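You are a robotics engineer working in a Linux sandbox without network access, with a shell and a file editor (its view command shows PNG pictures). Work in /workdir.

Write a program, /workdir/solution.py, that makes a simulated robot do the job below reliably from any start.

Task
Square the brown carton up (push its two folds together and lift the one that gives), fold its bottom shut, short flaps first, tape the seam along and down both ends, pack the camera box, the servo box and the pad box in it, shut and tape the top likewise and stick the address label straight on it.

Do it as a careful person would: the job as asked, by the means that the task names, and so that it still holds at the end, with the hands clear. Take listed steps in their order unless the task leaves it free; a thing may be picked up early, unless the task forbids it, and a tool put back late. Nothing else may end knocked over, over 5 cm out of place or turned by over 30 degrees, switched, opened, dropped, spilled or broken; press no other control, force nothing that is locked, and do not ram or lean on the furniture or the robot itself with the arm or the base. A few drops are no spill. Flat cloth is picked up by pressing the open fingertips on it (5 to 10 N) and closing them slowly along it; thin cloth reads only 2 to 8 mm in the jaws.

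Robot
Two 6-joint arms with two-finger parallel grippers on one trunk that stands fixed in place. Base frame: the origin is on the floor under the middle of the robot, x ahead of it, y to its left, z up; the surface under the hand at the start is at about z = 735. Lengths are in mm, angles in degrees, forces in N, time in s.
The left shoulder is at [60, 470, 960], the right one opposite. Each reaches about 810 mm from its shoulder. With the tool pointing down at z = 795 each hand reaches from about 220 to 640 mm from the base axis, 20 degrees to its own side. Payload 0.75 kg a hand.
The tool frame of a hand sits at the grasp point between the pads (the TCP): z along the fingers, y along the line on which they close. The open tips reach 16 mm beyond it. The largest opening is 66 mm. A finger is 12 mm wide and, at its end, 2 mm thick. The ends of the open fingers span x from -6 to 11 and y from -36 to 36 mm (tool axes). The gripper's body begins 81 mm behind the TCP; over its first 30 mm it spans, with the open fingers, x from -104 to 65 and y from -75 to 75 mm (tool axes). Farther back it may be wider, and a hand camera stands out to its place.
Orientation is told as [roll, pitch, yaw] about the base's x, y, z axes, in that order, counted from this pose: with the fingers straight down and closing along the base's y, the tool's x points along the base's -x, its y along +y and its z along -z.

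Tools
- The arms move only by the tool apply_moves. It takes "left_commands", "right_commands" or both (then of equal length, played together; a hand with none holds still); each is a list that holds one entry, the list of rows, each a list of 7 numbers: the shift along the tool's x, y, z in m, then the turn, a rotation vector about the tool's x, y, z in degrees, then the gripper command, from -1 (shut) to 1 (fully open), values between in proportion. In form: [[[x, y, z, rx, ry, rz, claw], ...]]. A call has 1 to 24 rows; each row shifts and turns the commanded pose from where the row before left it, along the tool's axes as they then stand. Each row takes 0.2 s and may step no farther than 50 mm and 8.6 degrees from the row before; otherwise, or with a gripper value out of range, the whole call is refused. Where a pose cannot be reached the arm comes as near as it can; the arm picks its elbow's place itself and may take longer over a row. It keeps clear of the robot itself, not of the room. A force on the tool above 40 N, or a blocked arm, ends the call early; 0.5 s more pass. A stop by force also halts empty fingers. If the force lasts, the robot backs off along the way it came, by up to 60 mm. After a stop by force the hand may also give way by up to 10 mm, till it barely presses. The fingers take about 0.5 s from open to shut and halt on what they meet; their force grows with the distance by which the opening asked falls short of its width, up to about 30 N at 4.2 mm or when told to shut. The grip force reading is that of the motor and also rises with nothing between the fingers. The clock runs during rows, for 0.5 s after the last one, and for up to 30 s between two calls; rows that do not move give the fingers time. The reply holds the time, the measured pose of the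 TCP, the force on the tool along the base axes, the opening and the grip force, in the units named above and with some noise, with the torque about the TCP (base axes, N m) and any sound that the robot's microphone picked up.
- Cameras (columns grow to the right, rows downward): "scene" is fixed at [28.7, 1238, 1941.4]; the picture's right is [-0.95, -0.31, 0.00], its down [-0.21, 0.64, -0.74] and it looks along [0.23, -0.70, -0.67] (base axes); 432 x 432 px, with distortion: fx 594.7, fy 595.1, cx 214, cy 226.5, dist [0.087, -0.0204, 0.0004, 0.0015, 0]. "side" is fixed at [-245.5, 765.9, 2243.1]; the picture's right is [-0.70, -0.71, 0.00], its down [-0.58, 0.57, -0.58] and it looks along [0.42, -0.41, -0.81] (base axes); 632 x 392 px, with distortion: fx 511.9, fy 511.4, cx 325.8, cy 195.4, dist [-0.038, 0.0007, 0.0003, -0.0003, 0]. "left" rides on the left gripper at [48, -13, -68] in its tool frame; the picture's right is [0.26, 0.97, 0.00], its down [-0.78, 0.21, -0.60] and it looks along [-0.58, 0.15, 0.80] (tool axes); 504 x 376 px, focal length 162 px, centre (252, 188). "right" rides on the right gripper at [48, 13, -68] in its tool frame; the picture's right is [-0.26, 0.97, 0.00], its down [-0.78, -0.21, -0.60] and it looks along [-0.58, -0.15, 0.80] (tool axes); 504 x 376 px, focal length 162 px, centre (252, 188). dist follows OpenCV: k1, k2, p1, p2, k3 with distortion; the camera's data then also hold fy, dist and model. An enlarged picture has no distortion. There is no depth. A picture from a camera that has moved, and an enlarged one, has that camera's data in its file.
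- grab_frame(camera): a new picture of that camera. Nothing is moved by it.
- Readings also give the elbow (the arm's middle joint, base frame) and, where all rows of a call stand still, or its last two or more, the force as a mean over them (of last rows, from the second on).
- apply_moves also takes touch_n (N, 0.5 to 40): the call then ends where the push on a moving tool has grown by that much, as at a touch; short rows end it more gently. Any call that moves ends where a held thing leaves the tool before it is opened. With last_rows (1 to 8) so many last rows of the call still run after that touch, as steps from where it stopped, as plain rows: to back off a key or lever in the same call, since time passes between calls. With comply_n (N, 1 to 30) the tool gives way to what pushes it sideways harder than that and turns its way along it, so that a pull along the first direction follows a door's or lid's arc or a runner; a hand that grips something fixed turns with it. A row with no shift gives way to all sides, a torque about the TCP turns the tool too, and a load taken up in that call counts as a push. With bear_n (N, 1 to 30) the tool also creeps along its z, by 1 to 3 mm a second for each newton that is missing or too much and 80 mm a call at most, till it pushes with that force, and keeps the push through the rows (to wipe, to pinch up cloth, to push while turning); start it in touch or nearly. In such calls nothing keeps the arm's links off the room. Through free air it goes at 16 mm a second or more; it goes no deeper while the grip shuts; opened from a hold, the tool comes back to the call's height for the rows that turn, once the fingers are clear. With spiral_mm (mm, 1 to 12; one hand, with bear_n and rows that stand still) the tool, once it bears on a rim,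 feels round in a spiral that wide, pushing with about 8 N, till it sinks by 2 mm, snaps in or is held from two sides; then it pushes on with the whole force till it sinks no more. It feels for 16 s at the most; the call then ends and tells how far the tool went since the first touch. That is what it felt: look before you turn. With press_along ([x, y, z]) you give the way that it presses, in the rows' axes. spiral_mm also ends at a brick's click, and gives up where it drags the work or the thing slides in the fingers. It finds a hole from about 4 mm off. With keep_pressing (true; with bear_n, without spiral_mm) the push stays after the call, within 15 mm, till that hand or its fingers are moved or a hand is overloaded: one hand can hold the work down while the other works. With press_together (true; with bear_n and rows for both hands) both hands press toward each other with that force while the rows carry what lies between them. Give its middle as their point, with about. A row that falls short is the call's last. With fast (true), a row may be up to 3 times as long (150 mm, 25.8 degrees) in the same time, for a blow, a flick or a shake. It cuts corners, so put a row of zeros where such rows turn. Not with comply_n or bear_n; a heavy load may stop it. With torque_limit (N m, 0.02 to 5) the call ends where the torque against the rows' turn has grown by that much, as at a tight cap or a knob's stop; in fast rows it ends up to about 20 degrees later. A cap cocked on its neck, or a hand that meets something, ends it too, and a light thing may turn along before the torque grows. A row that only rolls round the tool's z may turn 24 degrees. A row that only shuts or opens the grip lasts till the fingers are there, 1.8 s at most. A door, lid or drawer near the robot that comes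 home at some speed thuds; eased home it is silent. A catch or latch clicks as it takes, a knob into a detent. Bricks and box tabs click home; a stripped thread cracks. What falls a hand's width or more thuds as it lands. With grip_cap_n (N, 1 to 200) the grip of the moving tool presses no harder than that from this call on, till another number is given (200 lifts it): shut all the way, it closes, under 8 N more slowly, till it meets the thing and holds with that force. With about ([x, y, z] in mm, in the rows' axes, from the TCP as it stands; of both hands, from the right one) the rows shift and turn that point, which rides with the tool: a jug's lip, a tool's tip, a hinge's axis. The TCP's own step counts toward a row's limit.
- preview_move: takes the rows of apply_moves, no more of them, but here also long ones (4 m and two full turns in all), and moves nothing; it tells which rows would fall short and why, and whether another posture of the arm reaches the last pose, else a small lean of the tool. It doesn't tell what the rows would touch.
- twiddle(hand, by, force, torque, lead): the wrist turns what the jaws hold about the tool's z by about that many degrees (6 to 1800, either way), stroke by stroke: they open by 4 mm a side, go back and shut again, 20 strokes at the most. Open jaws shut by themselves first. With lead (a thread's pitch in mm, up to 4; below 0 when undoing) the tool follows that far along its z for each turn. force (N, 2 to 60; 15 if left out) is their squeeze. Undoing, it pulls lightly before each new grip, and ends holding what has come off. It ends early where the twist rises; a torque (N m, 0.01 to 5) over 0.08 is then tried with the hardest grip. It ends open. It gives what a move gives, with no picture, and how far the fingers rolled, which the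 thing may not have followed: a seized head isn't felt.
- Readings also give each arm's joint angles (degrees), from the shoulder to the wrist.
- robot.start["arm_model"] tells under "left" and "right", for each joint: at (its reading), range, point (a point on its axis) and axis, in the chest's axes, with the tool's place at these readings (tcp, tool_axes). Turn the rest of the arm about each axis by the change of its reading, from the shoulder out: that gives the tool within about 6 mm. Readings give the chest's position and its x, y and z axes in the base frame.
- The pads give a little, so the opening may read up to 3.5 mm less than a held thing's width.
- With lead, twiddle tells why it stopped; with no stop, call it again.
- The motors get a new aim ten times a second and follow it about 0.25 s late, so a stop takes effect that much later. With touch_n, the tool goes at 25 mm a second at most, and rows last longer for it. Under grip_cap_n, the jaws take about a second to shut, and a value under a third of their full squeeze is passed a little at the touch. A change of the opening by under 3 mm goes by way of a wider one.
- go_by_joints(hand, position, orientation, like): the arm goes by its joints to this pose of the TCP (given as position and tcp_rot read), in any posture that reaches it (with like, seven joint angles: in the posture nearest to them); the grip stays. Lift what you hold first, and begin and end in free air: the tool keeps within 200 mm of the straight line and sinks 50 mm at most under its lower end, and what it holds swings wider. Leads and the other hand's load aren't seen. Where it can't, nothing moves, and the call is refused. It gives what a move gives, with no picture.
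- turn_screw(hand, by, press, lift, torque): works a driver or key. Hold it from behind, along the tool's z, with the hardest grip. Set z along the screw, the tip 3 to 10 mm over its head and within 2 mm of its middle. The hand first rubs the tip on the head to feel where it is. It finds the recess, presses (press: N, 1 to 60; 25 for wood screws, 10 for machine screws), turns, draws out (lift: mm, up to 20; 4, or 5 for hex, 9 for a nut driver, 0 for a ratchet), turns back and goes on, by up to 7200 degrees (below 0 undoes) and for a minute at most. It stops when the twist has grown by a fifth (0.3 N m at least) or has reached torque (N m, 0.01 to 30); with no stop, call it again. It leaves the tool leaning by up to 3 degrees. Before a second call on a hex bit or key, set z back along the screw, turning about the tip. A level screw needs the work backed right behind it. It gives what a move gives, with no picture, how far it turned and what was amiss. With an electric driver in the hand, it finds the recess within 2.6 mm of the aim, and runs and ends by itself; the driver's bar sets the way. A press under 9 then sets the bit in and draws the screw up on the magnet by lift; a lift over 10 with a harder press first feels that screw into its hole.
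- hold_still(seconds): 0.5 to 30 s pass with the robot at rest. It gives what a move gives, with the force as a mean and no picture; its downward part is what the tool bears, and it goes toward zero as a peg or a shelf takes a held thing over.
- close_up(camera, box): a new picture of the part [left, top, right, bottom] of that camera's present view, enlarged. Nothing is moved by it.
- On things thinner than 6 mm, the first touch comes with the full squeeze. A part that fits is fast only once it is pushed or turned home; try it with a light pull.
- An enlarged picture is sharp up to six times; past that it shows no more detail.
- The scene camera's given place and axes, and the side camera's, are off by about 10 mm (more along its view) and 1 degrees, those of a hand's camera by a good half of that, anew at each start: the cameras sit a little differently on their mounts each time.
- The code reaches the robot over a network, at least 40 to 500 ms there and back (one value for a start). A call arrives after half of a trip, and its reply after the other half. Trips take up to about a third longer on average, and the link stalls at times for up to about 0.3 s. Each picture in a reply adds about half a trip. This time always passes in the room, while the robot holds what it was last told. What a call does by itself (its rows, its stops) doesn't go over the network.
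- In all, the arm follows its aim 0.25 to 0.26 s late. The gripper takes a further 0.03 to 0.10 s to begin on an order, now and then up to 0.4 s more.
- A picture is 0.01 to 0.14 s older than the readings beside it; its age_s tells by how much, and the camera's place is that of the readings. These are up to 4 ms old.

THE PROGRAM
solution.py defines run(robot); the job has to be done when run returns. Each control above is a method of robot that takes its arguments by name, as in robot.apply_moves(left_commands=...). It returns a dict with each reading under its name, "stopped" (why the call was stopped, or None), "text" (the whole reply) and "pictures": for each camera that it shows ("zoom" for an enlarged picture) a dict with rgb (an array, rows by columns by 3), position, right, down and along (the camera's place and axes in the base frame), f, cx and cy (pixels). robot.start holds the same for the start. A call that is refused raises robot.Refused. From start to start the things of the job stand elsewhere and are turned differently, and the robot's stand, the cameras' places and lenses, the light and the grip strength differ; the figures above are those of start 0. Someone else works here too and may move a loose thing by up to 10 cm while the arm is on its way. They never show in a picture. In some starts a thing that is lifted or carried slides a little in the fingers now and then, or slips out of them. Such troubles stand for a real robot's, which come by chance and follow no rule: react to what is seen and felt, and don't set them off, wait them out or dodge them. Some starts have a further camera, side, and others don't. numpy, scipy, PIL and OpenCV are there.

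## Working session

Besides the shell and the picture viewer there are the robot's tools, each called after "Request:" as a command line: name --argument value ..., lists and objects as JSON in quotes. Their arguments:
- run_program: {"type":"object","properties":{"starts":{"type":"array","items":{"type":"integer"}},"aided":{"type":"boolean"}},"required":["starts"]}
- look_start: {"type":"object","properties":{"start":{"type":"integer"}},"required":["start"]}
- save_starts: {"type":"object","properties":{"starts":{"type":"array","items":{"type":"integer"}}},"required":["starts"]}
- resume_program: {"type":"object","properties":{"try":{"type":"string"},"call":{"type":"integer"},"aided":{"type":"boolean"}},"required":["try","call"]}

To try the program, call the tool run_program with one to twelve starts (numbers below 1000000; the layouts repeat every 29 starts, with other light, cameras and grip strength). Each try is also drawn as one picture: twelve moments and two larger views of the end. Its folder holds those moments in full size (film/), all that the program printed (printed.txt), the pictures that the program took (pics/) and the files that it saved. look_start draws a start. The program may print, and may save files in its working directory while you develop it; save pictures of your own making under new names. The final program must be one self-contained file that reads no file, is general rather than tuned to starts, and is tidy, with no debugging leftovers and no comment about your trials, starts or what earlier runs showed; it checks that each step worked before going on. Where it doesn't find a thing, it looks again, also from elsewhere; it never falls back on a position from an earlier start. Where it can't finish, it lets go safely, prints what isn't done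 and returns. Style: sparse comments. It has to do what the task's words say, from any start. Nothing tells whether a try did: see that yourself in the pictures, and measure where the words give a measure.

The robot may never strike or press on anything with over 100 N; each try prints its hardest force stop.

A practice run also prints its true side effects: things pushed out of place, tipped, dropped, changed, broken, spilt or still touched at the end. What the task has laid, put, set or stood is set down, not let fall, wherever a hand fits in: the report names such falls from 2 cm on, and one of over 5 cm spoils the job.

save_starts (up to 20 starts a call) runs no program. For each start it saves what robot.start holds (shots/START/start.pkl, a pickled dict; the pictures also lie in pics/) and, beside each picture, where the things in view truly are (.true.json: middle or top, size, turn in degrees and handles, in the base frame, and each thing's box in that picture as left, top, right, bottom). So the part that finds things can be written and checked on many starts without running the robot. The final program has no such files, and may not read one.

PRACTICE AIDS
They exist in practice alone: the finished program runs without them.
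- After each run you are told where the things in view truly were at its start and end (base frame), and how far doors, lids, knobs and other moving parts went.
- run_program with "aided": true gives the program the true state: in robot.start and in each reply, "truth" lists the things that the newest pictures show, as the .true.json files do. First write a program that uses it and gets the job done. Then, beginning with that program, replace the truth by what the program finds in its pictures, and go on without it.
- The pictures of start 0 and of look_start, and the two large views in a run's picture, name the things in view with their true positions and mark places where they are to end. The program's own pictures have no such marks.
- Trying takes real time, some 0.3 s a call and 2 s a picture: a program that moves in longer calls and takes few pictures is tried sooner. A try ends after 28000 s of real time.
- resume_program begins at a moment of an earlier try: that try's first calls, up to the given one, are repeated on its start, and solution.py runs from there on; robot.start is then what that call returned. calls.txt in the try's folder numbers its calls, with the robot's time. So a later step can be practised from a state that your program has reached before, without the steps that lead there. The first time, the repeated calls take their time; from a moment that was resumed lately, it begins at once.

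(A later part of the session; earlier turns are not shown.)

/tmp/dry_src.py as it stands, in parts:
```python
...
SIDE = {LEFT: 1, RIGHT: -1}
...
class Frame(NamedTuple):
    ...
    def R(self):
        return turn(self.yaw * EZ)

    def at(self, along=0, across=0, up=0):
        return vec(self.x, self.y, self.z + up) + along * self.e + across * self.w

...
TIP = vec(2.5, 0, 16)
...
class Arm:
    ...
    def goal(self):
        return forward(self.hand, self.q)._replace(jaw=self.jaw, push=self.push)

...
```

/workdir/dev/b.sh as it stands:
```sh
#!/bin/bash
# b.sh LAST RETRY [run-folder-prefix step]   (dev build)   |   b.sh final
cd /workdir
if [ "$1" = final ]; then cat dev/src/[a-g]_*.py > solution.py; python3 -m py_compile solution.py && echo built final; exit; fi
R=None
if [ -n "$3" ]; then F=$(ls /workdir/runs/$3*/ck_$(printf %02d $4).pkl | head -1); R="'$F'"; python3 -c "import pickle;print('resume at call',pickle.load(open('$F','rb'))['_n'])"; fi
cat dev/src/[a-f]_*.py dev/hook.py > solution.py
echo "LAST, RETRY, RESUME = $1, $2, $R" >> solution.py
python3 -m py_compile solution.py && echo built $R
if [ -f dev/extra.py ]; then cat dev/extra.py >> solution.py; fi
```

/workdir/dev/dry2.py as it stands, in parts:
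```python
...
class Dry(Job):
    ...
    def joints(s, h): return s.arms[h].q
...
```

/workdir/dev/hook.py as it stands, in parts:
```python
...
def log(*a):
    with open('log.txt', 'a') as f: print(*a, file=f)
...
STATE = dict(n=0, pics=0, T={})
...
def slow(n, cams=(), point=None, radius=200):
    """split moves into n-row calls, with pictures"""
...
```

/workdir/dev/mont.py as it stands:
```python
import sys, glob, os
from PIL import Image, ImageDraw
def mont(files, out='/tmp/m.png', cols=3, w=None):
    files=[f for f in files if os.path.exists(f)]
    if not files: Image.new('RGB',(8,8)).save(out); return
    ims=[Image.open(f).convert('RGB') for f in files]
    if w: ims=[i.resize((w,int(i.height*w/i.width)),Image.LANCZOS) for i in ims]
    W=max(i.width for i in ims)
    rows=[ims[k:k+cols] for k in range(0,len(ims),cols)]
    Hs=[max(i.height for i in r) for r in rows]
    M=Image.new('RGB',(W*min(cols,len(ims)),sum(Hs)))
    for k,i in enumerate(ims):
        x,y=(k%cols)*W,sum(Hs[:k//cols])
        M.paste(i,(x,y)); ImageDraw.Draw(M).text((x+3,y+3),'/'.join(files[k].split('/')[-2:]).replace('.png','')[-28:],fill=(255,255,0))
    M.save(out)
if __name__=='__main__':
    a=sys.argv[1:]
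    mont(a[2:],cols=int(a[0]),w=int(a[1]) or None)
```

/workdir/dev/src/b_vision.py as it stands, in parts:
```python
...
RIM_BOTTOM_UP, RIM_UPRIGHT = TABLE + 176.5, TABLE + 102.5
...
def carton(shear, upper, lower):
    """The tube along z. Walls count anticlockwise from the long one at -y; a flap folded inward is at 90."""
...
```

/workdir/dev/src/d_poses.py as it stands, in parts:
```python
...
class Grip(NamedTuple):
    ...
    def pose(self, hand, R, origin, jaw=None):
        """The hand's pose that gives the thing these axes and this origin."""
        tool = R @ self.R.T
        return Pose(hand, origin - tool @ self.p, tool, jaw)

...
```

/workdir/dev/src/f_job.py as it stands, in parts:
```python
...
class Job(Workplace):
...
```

```bash
cd /workdir && python3 dev/mont.py 1 1900 runs/093_start9/v0570_come.jpg runs/093_start9/v0589_carton.jpg; W=200 dev/L 093_start9 11 14 | head -50
```

```text
## 093_start9/log.txt
===== 11 open the top, call 445, 582s, cpu 19
   come_to (404 20 -33.6) [404.8  21.2 -33.5] [0.6, 0.47, 0.31, 0.39]
   locate (403 18 -32.5) [-49.7   0.  -47.7  -0.7] TRUE (395 20 -32) z787 bT=-49 fB=90 fT=-50 lB=90 lW=89 rB=90
===== 12 pack the camera box, call 469, 616s, cpu 20
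   locate (402 19 -32.5) [-48.3   0.1 -47.4  -0.5] TRUE (395 20 -32) z787 bT=-49 fT=-50 lW=89 rB=90
   find camera box (577 440 162.6) TRUE [560.0, 442.0, 752.0] -17.0 tilt 0
   plan_box camera box (577 440 162.6)
   find camera box (571 442 162.5) TRUE [560.0, 442.0, 752.0] -17.0 tilt 0
   in_hand camera box sag -179.8 [ 0.8  0.  19.6] force 32.7 [[0.95], [0.95], [0.95], [0.95], [0.93], [0.27]]
   packed shares camera box {'camera box': 0.091, 'servo box': 0.0, 'pad box': 0.0}
===== 13 pack the servo box, call 495, 645s, cpu 21
   locate (403 18 -32.8) [-50.4  -0.3 -47.6  -0.3] TRUE (396 19 -32) z787 bB=90 bT=-49 fB=90 fT=-50 lW=89 rB=90
   find servo box (510 516 110.9) TRUE [496.0, 515.0, 755.0] -68.0 tilt 0
   plan_box servo box (510 516 110.9)
   find servo box (509 516 110.8) TRUE [496.0, 515.0, 755.0] -68.0 tilt 0
   in_hand servo box sag -168.8 [-2.6  0.  23.5] force 32.7 [[0.88], [0.9], [0.88], [0.9], [0.79], [0.35]]
   packed shares servo box {'camera box': 0.073, 'servo box': 0.013, 'pad box': 0.0}
===== 14 pack the pad box, call 522, 673s, cpu 21
   locate (403 17 -32.5) [-49.2  -0.3 -47.6  -0.6] TRUE (395 18 -32) z787 bB=90 bT=-49 fB=90 fT=-50 lW=89 rB=90
   find pad box (648 498 199.4) TRUE [632.0, 495.0, 751.0] -160.0 tilt 0
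   plan_box pad box (611 515 199.4)
   find pad box (645 495 199.4) TRUE [632.0, 495.0, 751.0] -160.0 tilt 0
   find pad box (608 508 199.9) TRUE [595.0, 507.0, 751.0] -160.0 tilt 0
   plan_box pad box (608 508 199.9)
   find pad box (608 508 199.7) TRUE [595.0, 507.0, 751.0] -160.0 tilt 0
   in_hand pad box sag 170.3 [ 2.3  0.  19.3] force 33.3 [[0.93], [0.94], [0.93], [0.93], [0.69], [0.48]]
   packed shares pad box {'camera box': 0.064, 'servo box': 0.034, 'pad box': 0.059}
```

View /tmp/m.png

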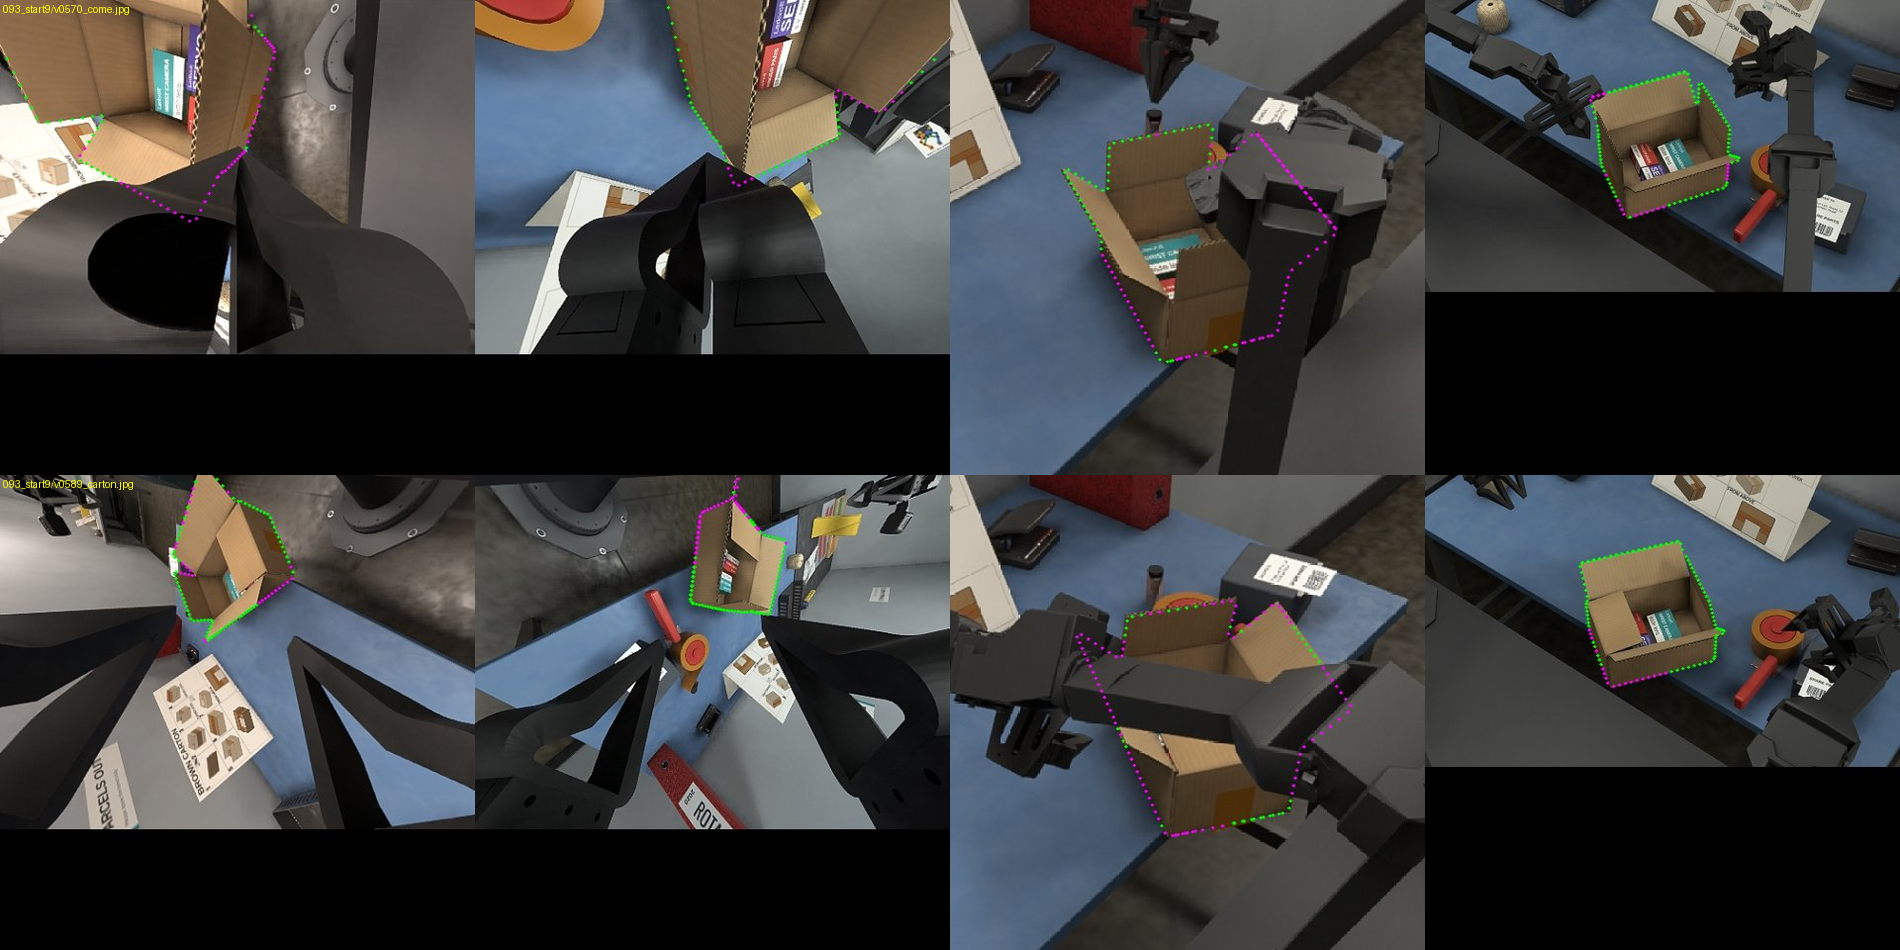

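```bash
cd /workdir && cat > dev/extra.py <<'EOF'
_go = Job.go
def go(self, *legs, speed=150):
    if speed == 50 and not STATE.get('done'):
        undo = slow(2, ('scene', 'side', 'right', 'left'), self.carton.at(60, 0, 20), 170)
        try: _go(self, *legs, speed=speed)
        finally: undo()
        for h in SIDE:
            p = self.pose(h); log(h, (p.p + p.R @ TIP - self.carton.at()) @ self.carton.R, (self.carton.R.T @ p.R).round(2).tolist(), self.joints(h), self.pose(h).p - self.arms[h].goal.p)
        STATE['done'] = 1
        raise RuntimeError('enough')
    _go(self, *legs, speed=speed)
Job.go = go
EOF
dev/b.sh 15 0 093_start9 15; ls runs | tail -3; head -3 runs/093_start9/calls.txt
```

```text
resume at call 561
built '/workdir/runs/093_start9/ck_15.pkl'
099_start5
100_start5
101_start5
1 1.3 s go_by_joints
2 3.5 s go_by_joints
3 3.5 s grab_frame
```

Request:
resume_program --try "093_start9" --call 561 --aided true

```text
start 9: the program ran to its end; ended at 731 s after 18 calls; force stops 1, the hardest at 40 N; side effects: none; picture: runs/102_start9/film.png
truly, at the start (base frame, mm): brown carton middle [501.0, 212.0, 737.0], turned -89.0 degrees; camera box middle [471.0, 402.0, 752.0], turned -40.0 degrees; brown carton inside top [457.0, 212.0, 813.0], turned -89.0 degrees; servo box middle [471.0, 516.0, 755.0], turned -68.0 degrees; pad box middle [687.0, 331.0, 751.0], turned 162.0 degrees; address label middle [452.0, -326.0, 810.0], turned -78.0 degrees; brown carton back bottom flap middle [415.0, 61.0, 746.0], turned to 0.0 degrees (shut 90.0, open 0.0); brown carton left bottom flap middle [416.0, 246.0, 743.0], turned to 0.0 degrees (shut 90.0, open 0.0); brown carton left wall middle [501.0, 248.0, 743.0], turned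 to 2.0 degrees (shut 90.0, open 0.0); brown carton back wall middle [503.0, 63.0, 746.0], turned to 178.0 degrees (shut 90.0, open 0.0); brown carton front bottom flap middle [412.0, 211.0, 737.0], turned to 0.0 degrees (shut 90.0, open 0.0); brown carton left top flap middle [586.0, 249.0, 743.0], turned to 0.0 degrees (shut 90.0, open 0.0); red tape gun middle [523.0, -133.0, 764.0], turned -10.0 degrees; brown carton front top flap middle [590.0, 214.0, 737.0], turned to 0.0 degrees (shut 90.0, open 0.0); brown carton back top flap middle [592.0, 64.0, 746.0], turned to 0.0 degrees (shut 90.0, open 0.0); ball of twine middle [535.0, 670.0, 770.0], turned -90.0 degrees
truly, at the end (base frame, mm): brown carton middle [341.0, -62.0, 860.0], turned 149.0 degrees; camera box middle [372.0, -13.0, 755.0], turned -121.0 degrees; brown carton inside top [363.0, -26.0, 782.0], turned 149.0 degrees; servo box middle [361.0, 19.0, 795.0], turned -126.0 degrees; pad box middle [396.0, 50.0, 837.0], turned -121.0 degrees; address label middle [452.0, -326.0, 810.0], turned -78.0 degrees; brown carton right top flap middle [301.0, 90.0, 893.0], turned to -0.0 degrees (shut 90.0, open 0.0); label feeder middle [484.0, -320.0, 772.0], turned -78.0 degrees; brown carton back top flap middle [431.0, 91.0, 855.0], turned to -1.1 degrees (shut 90.0, open 0.0); brown carton front top flap middle [372.0, -10.0, 920.0], turned to 32.1 degrees (shut 90.0, open 0.0); brown carton right wall middle [278.0, 52.0, 820.0], turned to 89.2 degrees (shut 90.0, open 0.0); brown carton front bottom flap middle [334.0, -74.0, 781.0], turned to 51.9 degrees (shut 90.0, open 0.0); red tape gun middle [493.0, -185.0, 764.0], turned 0.0 degrees; brown carton left wall middle [470.0, -63.0, 820.0],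 turned to 89.2 degrees (shut 90.0, open 0.0); brown carton left top flap middle [493.0, -25.0, 892.0], turned to 0.0 degrees (shut 90.0, open 0.0); brown carton left bottom flap middle [424.0, -66.0, 779.0], turned to 87.6 degrees (shut 90.0, open 0.0)
truly, parts that move: brown carton back bottom flap turns from 90 (shut) to 0 (open) degrees: 0 at the start, -1.6 to 90.4 on the way, 58.4 at the end; brown carton left bottom flap turns from 90 (shut) to 0 (open) degrees: 0 at the start, 0 to 143.3 on the way, 87.6 at the end; brown carton left wall turns from 90 (shut) to 0 (open) degrees: 2 at the start, 2 to 135 on the way, 89.2 at the end; brown carton back wall turns from 90 (shut) to 0 (open) degrees: 178 at the start, 45 to 178 on the way, 90.8 at the end; brown carton front bottom flap turns from 90 (shut) to 0 (open) degrees: 0 at the start, 0 to 90.4 on the way, 51.9 at the end; brown carton left top flap turns from 90 (shut) to 0 (open) degrees: 0 at the start, 0 to 0 on the way, 0 at the end; brown carton front top flap turns from 90 (shut) to 0 (open) degrees: 0 at the start, -0.9 to 66.3 on the way, 32.1 at the end; brown carton back top flap turns from 90 (shut) to 0 (open) degrees: 0 at the start, -8.9 to 1.9 on the way, -1.1 at the end
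```

```bash
cd /workdir && ls runs | tail -3 && cat > dev/extra.py <<'EOF'
_go = Job.go
def go(self, *legs, speed=150):
    if speed == 50 and STATE.get('watch'):
        STATE['watch'] = 0
        undo = slow(3, ('scene', 'side', 'right', 'left'), self.carton.at(60, 0, 20), 170)
        try: _go(self, *legs, speed=speed)
        finally: undo()
        for h in SIDE:
            p = self.pose(h); log('   >>', h, (p.p + p.R @ TIP - self.carton.at()) @ self.carton.R, (self.carton.R.T @ p.R).round(2).tolist(), self.joints(h), self.pose(h).p - self.arms[h].goal.p)
        return
    _go(self, *legs, speed=speed)
Job.go = go
_fs = Job.fold_short_flaps
def fs(self):
    if self.carton.z == RIM_UPRIGHT and 'watch' not in STATE: STATE['watch'] = 1
    _fs(self)
Job.fold_short_flaps = fs
EOF
dev/b.sh 20 1; grep -n "HELD_GUN" dev/src/*.py
```

```text
100_start5
101_start5
102_start9
built None
dev/src/b_vision.py:180:HELD_GUN = [(GUN_HANDLE + [part], Look(colour, colour, neither(colour, glare)))
dev/src/f_job.py:504:        grip = self.in_hand(RIGHT, *HELD_GUN)
```

Request:
run_program --starts '[9,12,5,13,15,1]' --aided true

```text
start 9: the program ran to its end; ended at 639 s after 508 calls; force stops 0; side effects: pk gun is still touched; picture: runs/103_start9/film.png
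truly, at the start (base frame, mm): brown carton middle [501.0, 212.0, 737.0], turned -89.0 degrees; camera box middle [471.0, 402.0, 752.0], turned -40.0 degrees; brown carton inside top [457.0, 212.0, 813.0], turned -89.0 degrees; servo box middle [471.0, 516.0, 755.0], turned -68.0 degrees; pad box middle [687.0, 331.0, 751.0], turned 162.0 degrees; address label middle [452.0, -326.0, 810.0], turned -78.0 degrees; brown carton back bottom flap middle [415.0, 61.0, 746.0], turned to 0.0 degrees (shut 90.0, open 0.0); brown carton left bottom flap middle [416.0, 246.0, 743.0], turned to 0.0 degrees (shut 90.0, open 0.0); brown carton left wall middle [501.0, 248.0, 743.0], turned to 2.0 degrees (shut 90.0, open 0.0); brown carton back wall middle [503.0, 63.0, 746.0], turned to 178.0 degrees (shut 90.0, open 0.0); brown carton front bottom flap middle [412.0, 211.0, 737.0], turned to 0.0 degrees (shut 90.0, open 0.0); brown carton left top flap middle [586.0, 249.0, 743.0], turned to 0.0 degrees (shut 90.0, open 0.0); red tape gun middle [523.0, -133.0, 764.0], turned -10.0 degrees; brown carton front top flap middle [590.0, 214.0, 737.0], turned to 0.0 degrees (shut 90.0, open 0.0); brown carton back top flap middle [592.0, 64.0, 746.0], turned to 0.0 degrees (shut 90.0, open 0.0); ball of twine middle [535.0, 670.0, 770.0], turned -90.0 degrees
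truly, at the end (base frame, mm): brown carton middle [355.0, -38.0, 861.0], turned -38.0 degrees; camera box middle [554.0, 420.0, 752.0], turned -36.0 degrees; brown carton inside top [402.0, 22.0, 906.0], turned -38.0 degrees; servo box middle [471.0, 516.0, 755.0], turned -68.0 degrees; pad box middle [623.0, 509.0, 751.0], turned 177.0 degrees; address label middle [452.0, -326.0, 810.0], turned -78.0 degrees; red tape gun middle [668.0, -82.0, 1210.0], turned -32.0 degrees; brown carton left bottom flap middle [345.0, 66.0, 908.0], turned to 90.0 degrees (shut 90.0, open 0.0); brown carton left wall middle [315.0, 90.0, 861.0], turned to 88.9 degrees (shut 90.0, open 0.0); brown carton back bottom flap middle [428.0, 51.0, 912.0], turned to 90.3 degrees (shut 90.0, open 0.0); brown carton back wall middle [452.0, 81.0, 861.0], turned to 91.1 degrees (shut 90.0, open 0.0); brown carton right bottom flap middle [462.0, -24.0, 908.0], turned to 90.0 degrees (shut 90.0, open 0.0); brown carton left top flap middle [315.0, 90.0, 777.0], turned to 0.0 degrees (shut 90.0, open 0.0); brown carton front bottom flap middle [378.0, -8.0, 912.0], turned to 90.2 degrees (shut 90.0, open 0.0); brown carton right wall middle [491.0, -48.0, 861.0], turned to 88.9 degrees (shut 90.0, open 0.0); brown carton back top flap middle [452.0, 81.0, 773.0], turned to -0.5 degrees (shut 90.0, open 0.0)
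truly, parts that move: brown carton back bottom flap turns from 90 (shut) to 0 (open) degrees: 0 at the start, -0.7 to 90.3 on the way, 90.3 at the end; brown carton left bottom flap turns from 90 (shut) to 0 (open) degrees: 0 at the start, 0 to 142.9 on the way, 90 at the end; brown carton left wall turns from 90 (shut) to 0 (open) degrees: 2 at the start, 2 to 135 on the way, 88.9 at the end; brown carton back wall turns from 90 (shut) to 0 (open) degrees: 178 at the start, 45 to 178 on the way, 91.1 at the end; brown carton front bottom flap turns from 90 (shut) to 0 (open) degrees: 0 at the start, 0 to 90.3 on the way, 90.2 at the end; brown carton left top flap turns from 90 (shut) to 0 (open) degrees: 0 at the start, 0 to 0 on the way, 0 at the end; brown carton front top flap turns from 90 (shut) to 0 (open) degrees: 0 at the start, 0 to 1.9 on the way, 1.9 at the end; brown carton back top flap turns from 90 (shut) to 0 (open) degrees: 0 at the start, -0.9 to 0.8 on the way, -0.5 at the end

start 12: the program ran to its end; ended at 840 s after 647 calls; force stops 3, the hardest at 40 N; side effects: pk servo was dropped, not set down; servo box was let fall 16 cm into its place; picture: runs/103_start12/film.png
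truly, at the start (base frame, mm): brown carton middle [326.0, 100.0, 737.0], turned -69.0 degrees; camera box middle [515.0, 306.0, 752.0], turned -172.0 degrees; brown carton inside top [284.0, 85.0, 813.0], turned -69.0 degrees; servo box middle [312.0, 285.0, 755.0], turned 100.0 degrees; pad box middle [298.0, 437.0, 751.0], turned -41.0 degrees; address label middle [453.0, -420.0, 810.0], turned -101.0 degrees; brown carton back bottom flap middle [297.0, -71.0, 746.0], turned to 0.0 degrees (shut 90.0, open 0.0); brown carton right bottom flap middle [313.0, -103.0, 739.0], turned to -0.0 degrees (shut 90.0, open 0.0); brown carton back wall middle [379.0, -39.0, 746.0], turned to 178.0 degrees (shut 90.0, open 0.0); brown carton right wall middle [392.0, -72.0, 739.0], turned to 2.0 degrees (shut 90.0, open 0.0); brown carton front bottom flap middle [243.0, 69.0, 737.0], turned to 0.0 degrees (shut 90.0, open 0.0); brown carton left bottom flap middle [234.0, 103.0, 743.0], turned to 0.0 degrees (shut 90.0, open 0.0); ball of twine middle [385.0, 570.0, 770.0], turned -90.0 degrees; brown carton back top flap middle [462.0, -8.0, 746.0], turned to 0.0 degrees (shut 90.0, open 0.0); brown carton left wall middle [313.0, 133.0, 743.0], turned to 2.0 degrees (shut 90.0, open 0.0); brown carton left top flap middle [392.0, 164.0, 743.0], turned to 0.0 degrees (shut 90.0, open 0.0)
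truly, at the end (base frame, mm): brown carton middle [353.0, -46.0, 787.0], turned 133.0 degrees; camera box middle [446.0, -14.0, 759.0], turned -136.0 degrees; servo box middle [337.0, 58.0, 762.0], turned 44.0 degrees; pad box middle [421.0, 52.0, 757.0], turned -136.0 degrees; address label middle [453.0, -420.0, 810.0], turned -101.0 degrees; brown carton front top flap middle [356.0, -44.0, 876.0], turned to 5.2 degrees (shut 90.0, open 0.0); label feeder middle [485.0, -426.0, 772.0], turned -101.0 degrees; red tape gun middle [466.0, -241.0, 764.0], turned 9.0 degrees; brown carton right top flap middle [359.0, 61.0, 840.0], turned to 81.7 degrees (shut 90.0, open 0.0); brown carton back top flap middle [463.0, 57.0, 876.0], turned to 4.9 degrees (shut 90.0, open 0.0); brown carton right wall middle [333.0, 88.0, 787.0], turned to 89.6 degrees (shut 90.0, open 0.0); brown carton left top flap middle [460.0, -48.0, 839.0], turned to 83.4 degrees (shut 90.0, open 0.0); ball of twine middle [385.0, 570.0, 770.0], turned -90.0 degrees; brown carton left wall middle [486.0, -75.0, 787.0], turned to 89.6 degrees (shut 90.0, open 0.0); brown carton back wall middle [465.0, 59.0, 787.0], turned to 90.4 degrees (shut 90.0, open 0.0); brown carton right bottom flap middle [359.0, 60.0, 740.0], turned to 89.7 degrees (shut 90.0, open 0.0)
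truly, parts that move: brown carton back bottom flap turns from 90 (shut) to 0 (open) degrees: 0 at the start, -1.6 to 90.3 on the way, 90 at the end; brown carton right bottom flap turns from 90 (shut) to 0 (open) degrees: -0 at the start, -0 to 143.1 on the way, 89.7 at the end; brown carton back wall turns from 90 (shut) to 0 (open) degrees: 178 at the start, 45 to 178 on the way, 90.4 at the end; brown carton right wall turns from 90 (shut) to 0 (open) degrees: 2 at the start, 2 to 135 on the way, 89.6 at the end; brown carton front bottom flap turns from 90 (shut) to 0 (open) degrees: 0 at the start, -0.4 to 90.3 on the way, 90 at the end; brown carton left bottom flap turns from 90 (shut) to 0 (open) degrees: 0 at the start, 0 to 143 on the way, 89.7 at the end; brown carton back top flap turns from 90 (shut) to 0 (open) degrees: 0 at the start, -83.5 to 21.4 on the way, 4.9 at the end; brown carton left wall turns from 90 (shut) to 0 (open) degrees: 2 at the start, 2 to 135 on the way, 89.6 at the end

start 5: the program ran to its end; ended at 1101 s after 807 calls; force stops 0; side effects: none; picture: runs/103_start5/film.png
truly, at the start (base frame, mm): brown carton middle [352.0, 107.0, 737.0], turned -62.0 degrees; camera box middle [372.0, 333.0, 752.0], turned 22.0 degrees; brown carton inside top [312.0, 86.0, 813.0], turned -62.0 degrees; servo box middle [490.0, 302.0, 755.0], turned -31.0 degrees; pad box middle [570.0, 131.0, 751.0], turned 144.0 degrees; address label middle [333.0, -451.0, 810.0], turned -81.0 degrees; brown carton back bottom flap middle [343.0, -67.0, 746.0], turned to 0.0 degrees (shut 90.0, open 0.0); brown carton right bottom flap middle [363.0, -97.0, 739.0], turned to -0.0 degrees (shut 90.0, open 0.0); brown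 carton back wall middle [422.0, -26.0, 746.0], turned to 178.0 degrees (shut 90.0, open 0.0); brown carton right wall middle [438.0, -57.0, 739.0], turned to 2.0 degrees (shut 90.0, open 0.0); brown carton left top flap middle [411.0, 177.0, 743.0], turned to 0.0 degrees (shut 90.0, open 0.0); brown carton left wall middle [336.0, 138.0, 743.0], turned to 2.0 degrees (shut 90.0, open 0.0); brown carton front top flap middle [431.0, 148.0, 737.0], turned to 0.0 degrees (shut 90.0, open 0.0); brown carton front bottom flap middle [273.0, 65.0, 737.0], turned to 0.0 degrees (shut 90.0, open 0.0); brown carton back top flap middle [500.0, 15.0, 746.0], turned to 0.0 degrees (shut 90.0, open 0.0); brown carton right top flap middle [513.0, -18.0, 739.0], turned to -0.0 degrees (shut 90.0, open 0.0)
truly, at the end (base frame, mm): brown carton middle [340.0, -82.0, 787.0], turned 142.0 degrees; camera box middle [417.0, -34.0, 759.0], turned 52.0 degrees; brown carton inside top [387.0, -22.0, 743.0], turned 142.0 degrees; servo box middle [345.0, -31.0, 761.0], turned -126.0 degrees; pad box middle [393.0, 24.0, 773.0], turned -122.0 degrees; address label middle [333.0, -451.0, 810.0], turned -81.0 degrees; label feeder middle [365.0, -446.0, 772.0], turned -81.0 degrees; red tape gun middle [469.0, -257.0, 764.0], turned 7.0 degrees; brown carton front top flap middle [363.0, -52.0, 838.0], turned to 90.2 degrees (shut 90.0, open 0.0); brown carton left top flap middle [444.0, -66.0, 834.0], turned to 90.0 degrees (shut 90.0, open 0.0); ball of twine middle [435.0, 520.0, 770.0], turned -90.0 degrees; brown carton right top flap middle [328.0, 24.0, 834.0], turned to 90.0 degrees (shut 90.0, open 0.0); brown carton right wall middle [297.0, 48.0, 787.0], turned to 89.2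 degrees (shut 90.0, open 0.0); brown carton left wall middle [474.0, -89.0, 787.0], turned to 89.2 degrees (shut 90.0, open 0.0); brown carton back top flap middle [409.0, 10.0, 838.0], turned to 90.3 degrees (shut 90.0, open 0.0); brown carton back wall middle [432.0, 40.0, 787.0], turned to 90.8 degrees (shut 90.0, open 0.0)
truly, parts that move: brown carton back bottom flap turns from 90 (shut) to 0 (open) degrees: 0 at the start, -0.9 to 90.3 on the way, 90 at the end; brown carton right bottom flap turns from 90 (shut) to 0 (open) degrees: -0 at the start, -0 to 143.5 on the way, 89.7 at the end; brown carton back wall turns from 90 (shut) to 0 (open) degrees: 178 at the start, 45 to 178 on the way, 90.8 at the end; brown carton right wall turns from 90 (shut) to 0 (open) degrees: 2 at the start, 2 to 135 on the way, 89.2 at the end; brown carton left top flap turns from 90 (shut) to 0 (open) degrees: 0 at the start, 0 to 144.1 on the way, 90 at the end; brown carton left wall turns from 90 (shut) to 0 (open) degrees: 2 at the start, 2 to 135 on the way, 89.2 at the end; brown carton front top flap turns from 90 (shut) to 0 (open) degrees: 0 at the start, -86.4 to 90.3 on the way, 90.2 at the end; brown carton front bottom flap turns from 90 (shut) to 0 (open) degrees: 0 at the start, 0 to 90.3 on the way, 90 at the end

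start 13: the program ran to its end; ended at 1519 s after 844 calls; force stops 0; side effects: none; picture: runs/103_start13/film.png
truly, at the start (base frame, mm): brown carton middle [485.0, 75.0, 737.0], turned -90.0 degrees; camera box middle [547.0, 278.0, 752.0], turned 95.0 degrees; brown carton inside top [440.0, 75.0, 813.0], turned -90.0 degrees; servo box middle [350.0, 390.0, 755.0], turned 113.0 degrees; pad box middle [653.0, 244.0, 751.0], turned -167.0 degrees; address label middle [453.0, -435.0, 810.0], turned -90.0 degrees; brown carton back bottom flap middle [396.0, -75.0, 746.0], turned to 0.0 degrees (shut 90.0, open 0.0); brown carton right bottom flap middle [400.0, -110.0, 739.0], turned to -0.0 degrees (shut 90.0, open 0.0); brown carton back wall middle [485.0, -75.0, 746.0], turned to 178.0 degrees (shut 90.0, open 0.0); brown carton right wall middle [485.0, -110.0, 739.0], turned to 2.0 degrees (shut 90.0, open 0.0); brown carton front bottom flap middle [396.0, 75.0, 737.0], turned to 0.0 degrees (shut 90.0, open 0.0); brown carton left bottom flap middle [400.0, 110.0, 743.0], turned to 0.0 degrees (shut 90.0, open 0.0); brown carton back top flap middle [574.0, -75.0, 746.0], turned to 0.0 degrees (shut 90.0, open 0.0); brown carton right top flap middle [570.0, -110.0, 739.0], turned to -0.0 degrees (shut 90.0, open 0.0); brown carton left wall middle [485.0, 110.0, 743.0], turned to 2.0 degrees (shut 90.0, open 0.0); ball of twine middle [485.0, 520.0, 770.0], turned -90.0 degrees
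truly, at the end (base frame, mm): brown carton middle [274.0, -31.0, 787.0], turned 142.0 degrees; camera box middle [352.0, 21.0, 758.0], turned 53.0 degrees; brown carton inside top [321.0, 30.0, 743.0], turned 142.0 degrees; servo box middle [276.0, 18.0, 761.0], turned 53.0 degrees; pad box middle [324.0, 81.0, 757.0], turned -127.0 degrees; address label middle [453.0, -435.0, 810.0], turned -90.0 degrees; brown carton right top flap middle [262.0, 76.0, 834.0], turned to 90.0 degrees (shut 90.0, open 0.0); brown carton back top flap middle [343.0, 62.0, 838.0], turned to 90.3 degrees (shut 90.0, open 0.0); label feeder middle [486.0, -435.0, 772.0], turned -90.0 degrees; red tape gun middle [502.0, -285.0, 764.0], turned 2.0 degrees; brown carton back wall middle [367.0, 92.0, 787.0], turned to 90.9 degrees (shut 90.0, open 0.0); brown carton right wall middle [232.0, 99.0, 787.0], turned to 89.1 degrees (shut 90.0, open 0.0); brown carton left top flap middle [379.0, -15.0, 834.0], turned to 90.0 degrees (shut 90.0, open 0.0); ball of twine middle [485.0, 520.0, 770.0], turned -90.0 degrees; brown carton front top flap middle [298.0, -1.0, 838.0], turned to 90.3 degrees (shut 90.0, open 0.0); brown carton left wall middle [409.0, -38.0, 787.0], turned to 89.1 degrees (shut 90.0, open 0.0)
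truly, parts that move: brown carton back bottom flap turns from 90 (shut) to 0 (open) degrees: 0 at the start, -1.1 to 90.3 on the way, 90 at the end; brown carton right bottom flap turns from 90 (shut) to 0 (open) degrees: -0 at the start, -0 to 143.5 on the way, 89.7 at the end; brown carton back wall turns from 90 (shut) to 0 (open) degrees: 178 at the start, 45.4 to 178 on the way, 90.9 at the end; brown carton right wall turns from 90 (shut) to 0 (open) degrees: 2 at the start, 2 to 134.6 on the way, 89.1 at the end; brown carton front bottom flap turns from 90 (shut) to 0 (open) degrees: 0 at the start, 0 to 90.3 on the way, 90 at the end; brown carton left bottom flap turns from 90 (shut) to 0 (open) degrees: 0 at the start, 0 to 142.7 on the way, 89.7 at the end; brown carton back top flap turns from 90 (shut) to 0 (open) degrees: 0 at the start, -85.7 to 90.3 on the way, 90.3 at the end; brown carton right top flap turns from 90 (shut) to 0 (open) degrees: -0 at the start, -0 to 142.7 on the way, 90 at the end

start 15: the program ran to its end; ended at 302 s after 260 calls; force stops 0; side effects: none; picture: runs/103_start15/film.png
truly, at the start (base frame, mm): brown carton middle [442.0, 54.0, 737.0], turned -91.0 degrees; camera box middle [585.0, 235.0, 752.0], turned 91.0 degrees; brown carton inside top [397.0, 55.0, 813.0], turned -91.0 degrees; servo box middle [364.0, 265.0, 755.0], turned 50.0 degrees; pad box middle [496.0, 361.0, 751.0], turned 129.0 degrees; address label middle [392.0, -458.0, 810.0], turned -81.0 degrees; brown carton back bottom flap middle [350.0, -94.0, 746.0], turned to 0.0 degrees (shut 90.0, open 0.0); brown carton right bottom flap middle [353.0, -129.0, 739.0], turned to -0.0 degrees (shut 90.0, open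 0.0); brown carton back wall middle [439.0, -96.0, 746.0], turned to 178.0 degrees (shut 90.0, open 0.0); brown carton right wall middle [438.0, -131.0, 739.0], turned to 2.0 degrees (shut 90.0, open 0.0); brown carton front bottom flap middle [353.0, 56.0, 737.0], turned to 0.0 degrees (shut 90.0, open 0.0); brown carton back top flap middle [528.0, -98.0, 746.0], turned to 0.0 degrees (shut 90.0, open 0.0); brown carton left bottom flap middle [358.0, 91.0, 743.0], turned to 0.0 degrees (shut 90.0, open 0.0); brown carton left wall middle [443.0, 89.0, 743.0], turned to 2.0 degrees (shut 90.0, open 0.0); brown carton front top flap middle [531.0, 52.0, 737.0], turned to 0.0 degrees (shut 90.0, open 0.0); brown carton left top flap middle [528.0, 87.0, 743.0], turned to 0.0 degrees (shut 90.0, open 0.0)
truly, at the end (base frame, mm): brown carton middle [402.0, 264.0, 758.0], turned -76.0 degrees; camera box middle [591.0, 289.0, 752.0], turned 96.0 degrees; brown carton inside top [362.0, 239.0, 834.0], turned -76.0 degrees; servo box middle [322.0, 388.0, 755.0], turned 70.0 degrees; pad box middle [493.0, 376.0, 751.0], turned 126.0 degrees; address label middle [392.0, -458.0, 810.0], turned -81.0 degrees; brown carton left bottom flap middle [312.0, 275.0, 785.0], turned to 0.5 degrees (shut 90.0, open 0.0); brown carton left wall middle [394.0, 296.0, 786.0], turned to 12.8 degrees (shut 90.0, open 0.0); brown carton front bottom flap middle [316.0, 243.0, 758.0], turned to -0.1 degrees (shut 90.0, open 0.0); brown carton left top flap middle [477.0, 316.0, 785.0], turned to 0.3 degrees (shut 90.0, open 0.0); label feeder middle [424.0, -453.0, 772.0], turned -81.0 degrees; brown carton front top flap middle [488.0, 285.0, 759.0], turned to 0.6 degrees (shut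 90.0, open 0.0); brown carton back bottom flap middle [351.0, 96.0, 766.0], turned to 0.1 degrees (shut 90.0, open 0.0); brown carton back wall middle [438.0, 117.0, 766.0], turned to 167.2 degrees (shut 90.0, open 0.0); ball of twine middle [485.0, 520.0, 770.0], turned -90.0 degrees; red tape gun middle [550.0, -267.0, 764.0], turned -4.0 degrees
truly, parts that move: brown carton back bottom flap turns from 90 (shut) to 0 (open) degrees: 0 at the start, 0 to 0.1 on the way, 0.1 at the end; brown carton right bottom flap turns from 90 (shut) to 0 (open) degrees: -0 at the start, -0.1 to 0.8 on the way, 0.7 at the end; brown carton back wall turns from 90 (shut) to 0 (open) degrees: 178 at the start, 99.6 to 178 on the way, 167.2 at the end; brown carton right wall turns from 90 (shut) to 0 (open) degrees: 2 at the start, 2 to 80.4 on the way, 12.8 at the end; brown carton front bottom flap turns from 90 (shut) to 0 (open) degrees: 0 at the start, -0.1 to 0.1 on the way, -0.1 at the end; brown carton back top flap turns from 90 (shut) to 0 (open) degrees: 0 at the start, 0 to 0.1 on the way, 0.1 at the end; brown carton left bottom flap turns from 90 (shut) to 0 (open) degrees: 0 at the start, 0 to 0.5 on the way, 0.5 at the end; brown carton left wall turns from 90 (shut) to 0 (open) degrees: 2 at the start, 2 to 80.4 on the way, 12.8 at the end

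start 1: the program ran to its end; ended at 1201 s after 719 calls; force stops 0; side effects: none; picture: runs/103_start1/film.png
truly, at the start (base frame, mm): brown carton middle [412.0, 195.0, 737.0], turned -110.0 degrees; camera box middle [352.0, 493.0, 752.0], turned 26.0 degrees; brown carton inside top [370.0, 210.0, 813.0], turned -110.0 degrees; servo box middle [380.0, 396.0, 755.0], turned 8.0 degrees; pad box middle [489.0, 375.0, 751.0], turned -33.0 degrees; address label middle [415.0, -287.0, 810.0], turned -89.0 degrees; brown carton back wall middle [360.0, 54.0, 746.0], turned to 178.0 degrees (shut 90.0, open 0.0); brown carton right wall middle [348.0, 21.0, 739.0], turned to 2.0 degrees (shut 90.0, open 0.0); brown carton back top flap middle [444.0, 24.0, 746.0], turned to 0.0 degrees (shut 90.0, open 0.0); brown carton right top flap middle [428.0, -8.0, 739.0], turned to -0.0 degrees (shut 90.0, open 0.0); brown carton back bottom flap middle [277.0, 85.0, 746.0], turned to 0.0 degrees (shut 90.0, open 0.0); red tape gun middle [511.0, -131.0, 764.0], turned 5.0 degrees; brown carton front top flap middle [495.0, 164.0, 737.0], turned to 0.0 degrees (shut 90.0, open 0.0); brown carton front bottom flap middle [329.0, 226.0, 737.0], turned to 0.0 degrees (shut 90.0, open 0.0); brown carton left wall middle [424.0, 228.0, 743.0], turned to 2.0 degrees (shut 90.0, open 0.0); brown carton left top flap middle [504.0, 199.0, 743.0], turned to 0.0 degrees (shut 90.0, open 0.0)
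truly, at the end (base frame, mm): brown carton middle [334.0, -65.0, 787.0], turned 145.0 degrees; camera box middle [411.0, -10.0, 759.0], turned 56.0 degrees; brown carton inside top [379.0, -2.0, 743.0], turned 145.0 degrees; servo box middle [333.0, -15.0, 761.0], turned 55.0 degrees; pad box middle [380.0, 48.0, 757.0], turned -124.0 degrees; address label middle [359.0, -27.0, 840.0], turned -125.0 degrees; label feeder middle [447.0, -287.0, 772.0], turned -89.0 degrees; brown carton right top flap middle [318.0, 42.0, 834.0], turned to 89.9 degrees (shut 90.0, open 0.0); brown carton front top flap middle [356.0, -34.0, 838.0], turned to 90.2 degrees (shut 90.0, open 0.0); brown carton back top flap middle [399.0, 31.0, 838.0], turned to 90.2 degrees (shut 90.0, open 0.0); brown carton right wall middle [286.0, 64.0, 787.0], turned to 88.8 degrees (shut 90.0, open 0.0); brown carton left top flap middle [437.0, -45.0, 834.0], turned to 89.9 degrees (shut 90.0, open 0.0); brown carton back wall middle [421.0, 62.0, 787.0], turned to 91.2 degrees (shut 90.0, open 0.0); brown carton left wall middle [469.0, -66.0, 787.0], turned to 88.8 degrees (shut 90.0, open 0.0); red tape gun middle [539.0, -144.0, 764.0], turned 6.0 degrees; brown carton front bottom flap middle [356.0, -34.0, 737.0], turned to 90.0 degrees (shut 90.0, open 0.0)
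truly, parts that move: brown carton back wall turns from 90 (shut) to 0 (open) degrees: 178 at the start, 45 to 178 on the way, 91.2 at the end; brown carton right wall turns from 90 (shut) to 0 (open) degrees: 2 at the start, 2 to 135 on the way, 88.8 at the end; brown carton back top flap turns from 90 (shut) to 0 (open) degrees: 0 at the start, -83.6 to 90.3 on the way, 90.2 at the end; brown carton right top flap turns from 90 (shut) to 0 (open) degrees: -0 at the start, -0 to 143.1 on the way, 89.9 at the end; brown carton back bottom flap turns from 90 (shut) to 0 (open) degrees: 0 at the start, -3.5 to 90.3 on the way, 90 at the end; brown carton front top flap turns from 90 (shut) to 0 (open) degrees: 0 at the start, -86.4 to 90.3 on the way, 90.2 at the end; brown carton front bottom flap turns from 90 (shut) to 0 (open) degrees: 0 at the start, -0.1 to 90.3 on the way, 90 at the end; brown carton left wall turns from 90 (shut) to 0 (open) degrees: 2 at the start, 2 to 135 on the way, 88.8 at the end
```

```bash
cd /workdir && W=220 dev/L 103 | grep -E "^##|TROUBLE|STOP|REACH|FAILED|CRASH|END|label_on|packed|REFUSED" | cut -c1-220
```

```text
## 103_start1/log.txt
   packed shares camera box {'camera box': 0.101, 'servo box': 0.0, 'pad box': 0.0}
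   packed shares servo box {'camera box': 0.066, 'servo box': 0.033, 'pad box': 0.0}
   packed shares pad box {'camera box': 0.079, 'servo box': 0.043, 'pad box': 0.049}
   label_on None TRUE [415.0, -288.0, 810.0] -89.0 tilt 0
   label_on [  0.8 -33.4  -0.1] TRUE [360.0, -26.0, 840.0] -125.0 tilt 0
   label_on [ -0.3 -32.9  -0. ] TRUE [359.0, -27.0, 840.0] -125.0 tilt 0
===== END call 719, 1197s
## 103_start12/log.txt
   REFUSED go_by_joints it found no way there; nothing moved
  . 159 181s a  l [376 267 754] e[ 0.6 -3.2 -2.6] r18.1 F[-1  0  0] o0.1 r [375  26 890] e[  -1.2 -113.8  -68.1] r26.6 F[-1  0  1] o22.7  STOP stopped in row 7 (right hand): the held thing left the tool; the commanded po
   TROUBLE stopped in row 7 (right hand): the held thing left the tool; the commanded pose is now the measured one ['square:1570', 'bend_past_square:1549', 'go:2173']
   packed shares camera box {'camera box': 0.1, 'servo box': 0.0, 'pad box': 0.0}
  . 451 604s a  l [366 -12 953] e[ 0.5  1.  -1.1] r0.5 F[-1  0  1] o0.3  STOP stopped in row 23 (left hand): the held thing left the tool; the commanded pose is now the measured one 
   TROUBLE stopped in row 23 (left hand): the held thing left the tool; the commanded pose is now the measured one ['pack:1930', 'go:2173', 'go:733']
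   packed shares servo box {'camera box': 0.098, 'servo box': 0.112, 'pad box': 0.0}
   packed shares pad box {'camera box': 0.095, 'servo box': 0.108, 'pad box': 0.063}
  . 555 725s a  l [387  11 852] e[46.6 34.6 46.3] r5.7 F[3 2 1] o0.0 r [354 -39 851] e[-10.5  -8.8  44.7] r0.7 F[2 2 2] o0.0  STOP stopped in row 21 (right hand): the force on the tool passed its limit at 40 N (the readi
   TROUBLE stopped in row 21 (right hand): the force on the tool passed its limit at 40 N (the readings are from after the stop); the commanded pose is now the measured one ['fold_long_flaps:1660', 'go:2173', 'go:733']
  . 597 776s a  l [393   7 852] e[54.2 38.5 47.7] r7.0 F[4 0 1] o0.0 r [361 -43 851] e[-10.3  -4.1  47.4] r1.6 F[0 3 3] o0.0  STOP stopped in row 11 (right hand): the force on the tool passed its limit at 40 N (the readi
   TROUBLE stopped in row 11 (right hand): the force on the tool passed its limit at 40 N (the readings are from after the stop); the commanded pose is now the measured one ['fold_long_flaps:1660', 'go:2173', 'go:733']
  . 639 828s a  l [394   6 852] e[55.8 40.1 46.4] r7.1 F[4 1 1] o0.0 r [362 -44 851] e[-8.7 -3.9 47.4] r1.5 F[0 3 3] o0.0  STOP stopped in row 11 (right hand): the force on the tool passed its limit at 40 N (the readings
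   TROUBLE stopped in row 11 (right hand): the force on the tool passed its limit at 40 N (the readings are from after the stop); the commanded pose is now the measured one ['fold_long_flaps:1660', 'go:2173', 'go:733']
===== FAILED fold the long top flaps
## 103_start13/log.txt
   REFUSED go_by_joints it found no way there; nothing moved
   packed shares camera box {'camera box': 0.066, 'servo box': 0.0, 'pad box': 0.0}
   packed shares servo box {'camera box': 0.057, 'servo box': 0.017, 'pad box': 0.0}
   packed shares pad box {'camera box': 0.062, 'servo box': 0.022, 'pad box': 0.047}
   TROUBLE the tape does not run along the seam and down both ends ['tape:1857']
   TROUBLE the tape does not run along the seam and down both ends ['tape:1857']
   TROUBLE the tape does not run unbroken along the seam ['tape:1848', 'tape_seam:1809', 'lay_on_seam:1789']
===== FAILED tape the top
## 103_start15/log.txt
   REFUSED go_by_joints it found no way there; nothing moved
   TROUBLE the left hand is held back ['square:1568', 'pry:1527', 'go:2173']
  . 223 264s a  l [441 103 917] e[-42.3 225.9 -10.5] r13.0 F[1 0 2] o0.1  STOP stopped in row 10 (right hand): the held thing left the tool; the commanded pose is now the measured one 
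   TROUBLE stopped in row 10 (right hand): the held thing left the tool; the commanded pose is now the measured one ['square:1570', 'bend_past_square:1550', 'go:2173']
   TROUBLE in locate_lying the carton is not as it should be
   TROUBLE in come_to_carton the carton has been moved
   TROUBLE the carton has been moved ['square:1570', 'bend_past_square:1545', 'g:2081']
===== FAILED square the carton
## 103_start5/log.txt
   REFUSED go_by_joints it found no way there; nothing moved
   REFUSED go_by_joints it found no way there; nothing moved
   packed shares camera box {'camera box': 0.094, 'servo box': 0.0, 'pad box': 0.0}
  . 507 704s a  l [413  41 959] e[145.4 206.5 -17.9] r99.9 F[2 0 2] o0.1  STOP stopped in row 8 (left hand): the held thing left the tool; the commanded pose is now the measured one 
   TROUBLE stopped in row 8 (left hand): the held thing left the tool; the commanded pose is now the measured one ['pack:1930', 'go:2173', 'go:733']
   packed shares servo box {'camera box': 0.094, 'servo box': 0.0, 'pad box': 0.0}
   packed shares servo box {'camera box': 0.089, 'servo box': 0.061, 'pad box': 0.0}
   packed shares pad box {'camera box': 0.095, 'servo box': 0.051, 'pad box': 0.086}
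   label_on None TRUE [333.0, -451.0, 810.0] -81.0 tilt 0
  . 743 1039s a  r [ 262 -471  822] e[-12.4  -2.2  54.7] r0.5 F[-1 -1  2] o24.3   REACH right hand out of reach, approached as far as the arm can: row 1 (row 1: the arm would meet the robot's body; short by 8.0 mm and 0.
   TROUBLE the right hand is held back ['stick_label:1990', 'take_label:1953', 'go:2173']
   label_on None TRUE [333.0, -451.0, 810.0] -81.0 tilt 0
  . 771 1064s a  r [ 262 -472  822] e[-8.9 -0.6 51. ] r0.1 F[ 0 -1  3] o24.5   REACH right hand out of reach, approached as far as the arm can: row 2 (row 2: the arm would meet the robot's body; short by 25.0 mm and 0.0 
   TROUBLE the right hand is held back ['stick_label:1990', 'take_label:1953', 'go:2173']
   label_on None TRUE [333.0, -451.0, 810.0] -81.0 tilt 0
  . 799 1090s a  r [ 262 -471  822] e[-10.5  -1.9  53.6] r0.2 F[ 0 -1  2] o24.4   REACH right hand out of reach, approached as far as the arm can: row 1 (row 1: the arm would meet the robot's body; short by 6.0 mm and 0.
   TROUBLE the right hand is held back ['stick_label:1990', 'take_label:1953', 'go:2173']
===== FAILED stick the label on
## 103_start9/log.txt
   REFUSED go_by_joints it found no way there; nothing moved
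  . 468 606s a  r [ 224  182 1026] e[ -1.4   5.1 -64.9] r6.2 F[-1 -5 -4] o22.8  STOP stopped in row 2 (right hand): the arm was blocked; the commanded pose is now the measured one 
   TROUBLE stopped in row 2 (right hand): the arm was blocked; the commanded pose is now the measured one ['tape:1849', 'tape_near_end:1821', 'roll:1771']
  . 475 622s a  r [ 516 -230  990] e[ 38.   -3.2 191.5] r97.7 F[ 4  2 -4] o22.0   REACH right hand out of reach, approached as far as the arm can: row 8 (row 8: the arm can't take that pose from this posture; short by 8.
   TROUBLE in is_taped the right hand is not free
   TROUBLE the right hand is not free ['tape:1839', 'g:2081', 'is_taped:1833']
   TROUBLE in is_taped the right hand is not free
   TROUBLE the right hand is not free ['tape:1839', 'g:2081', 'is_taped:1833']
===== FAILED tape the bottom
```

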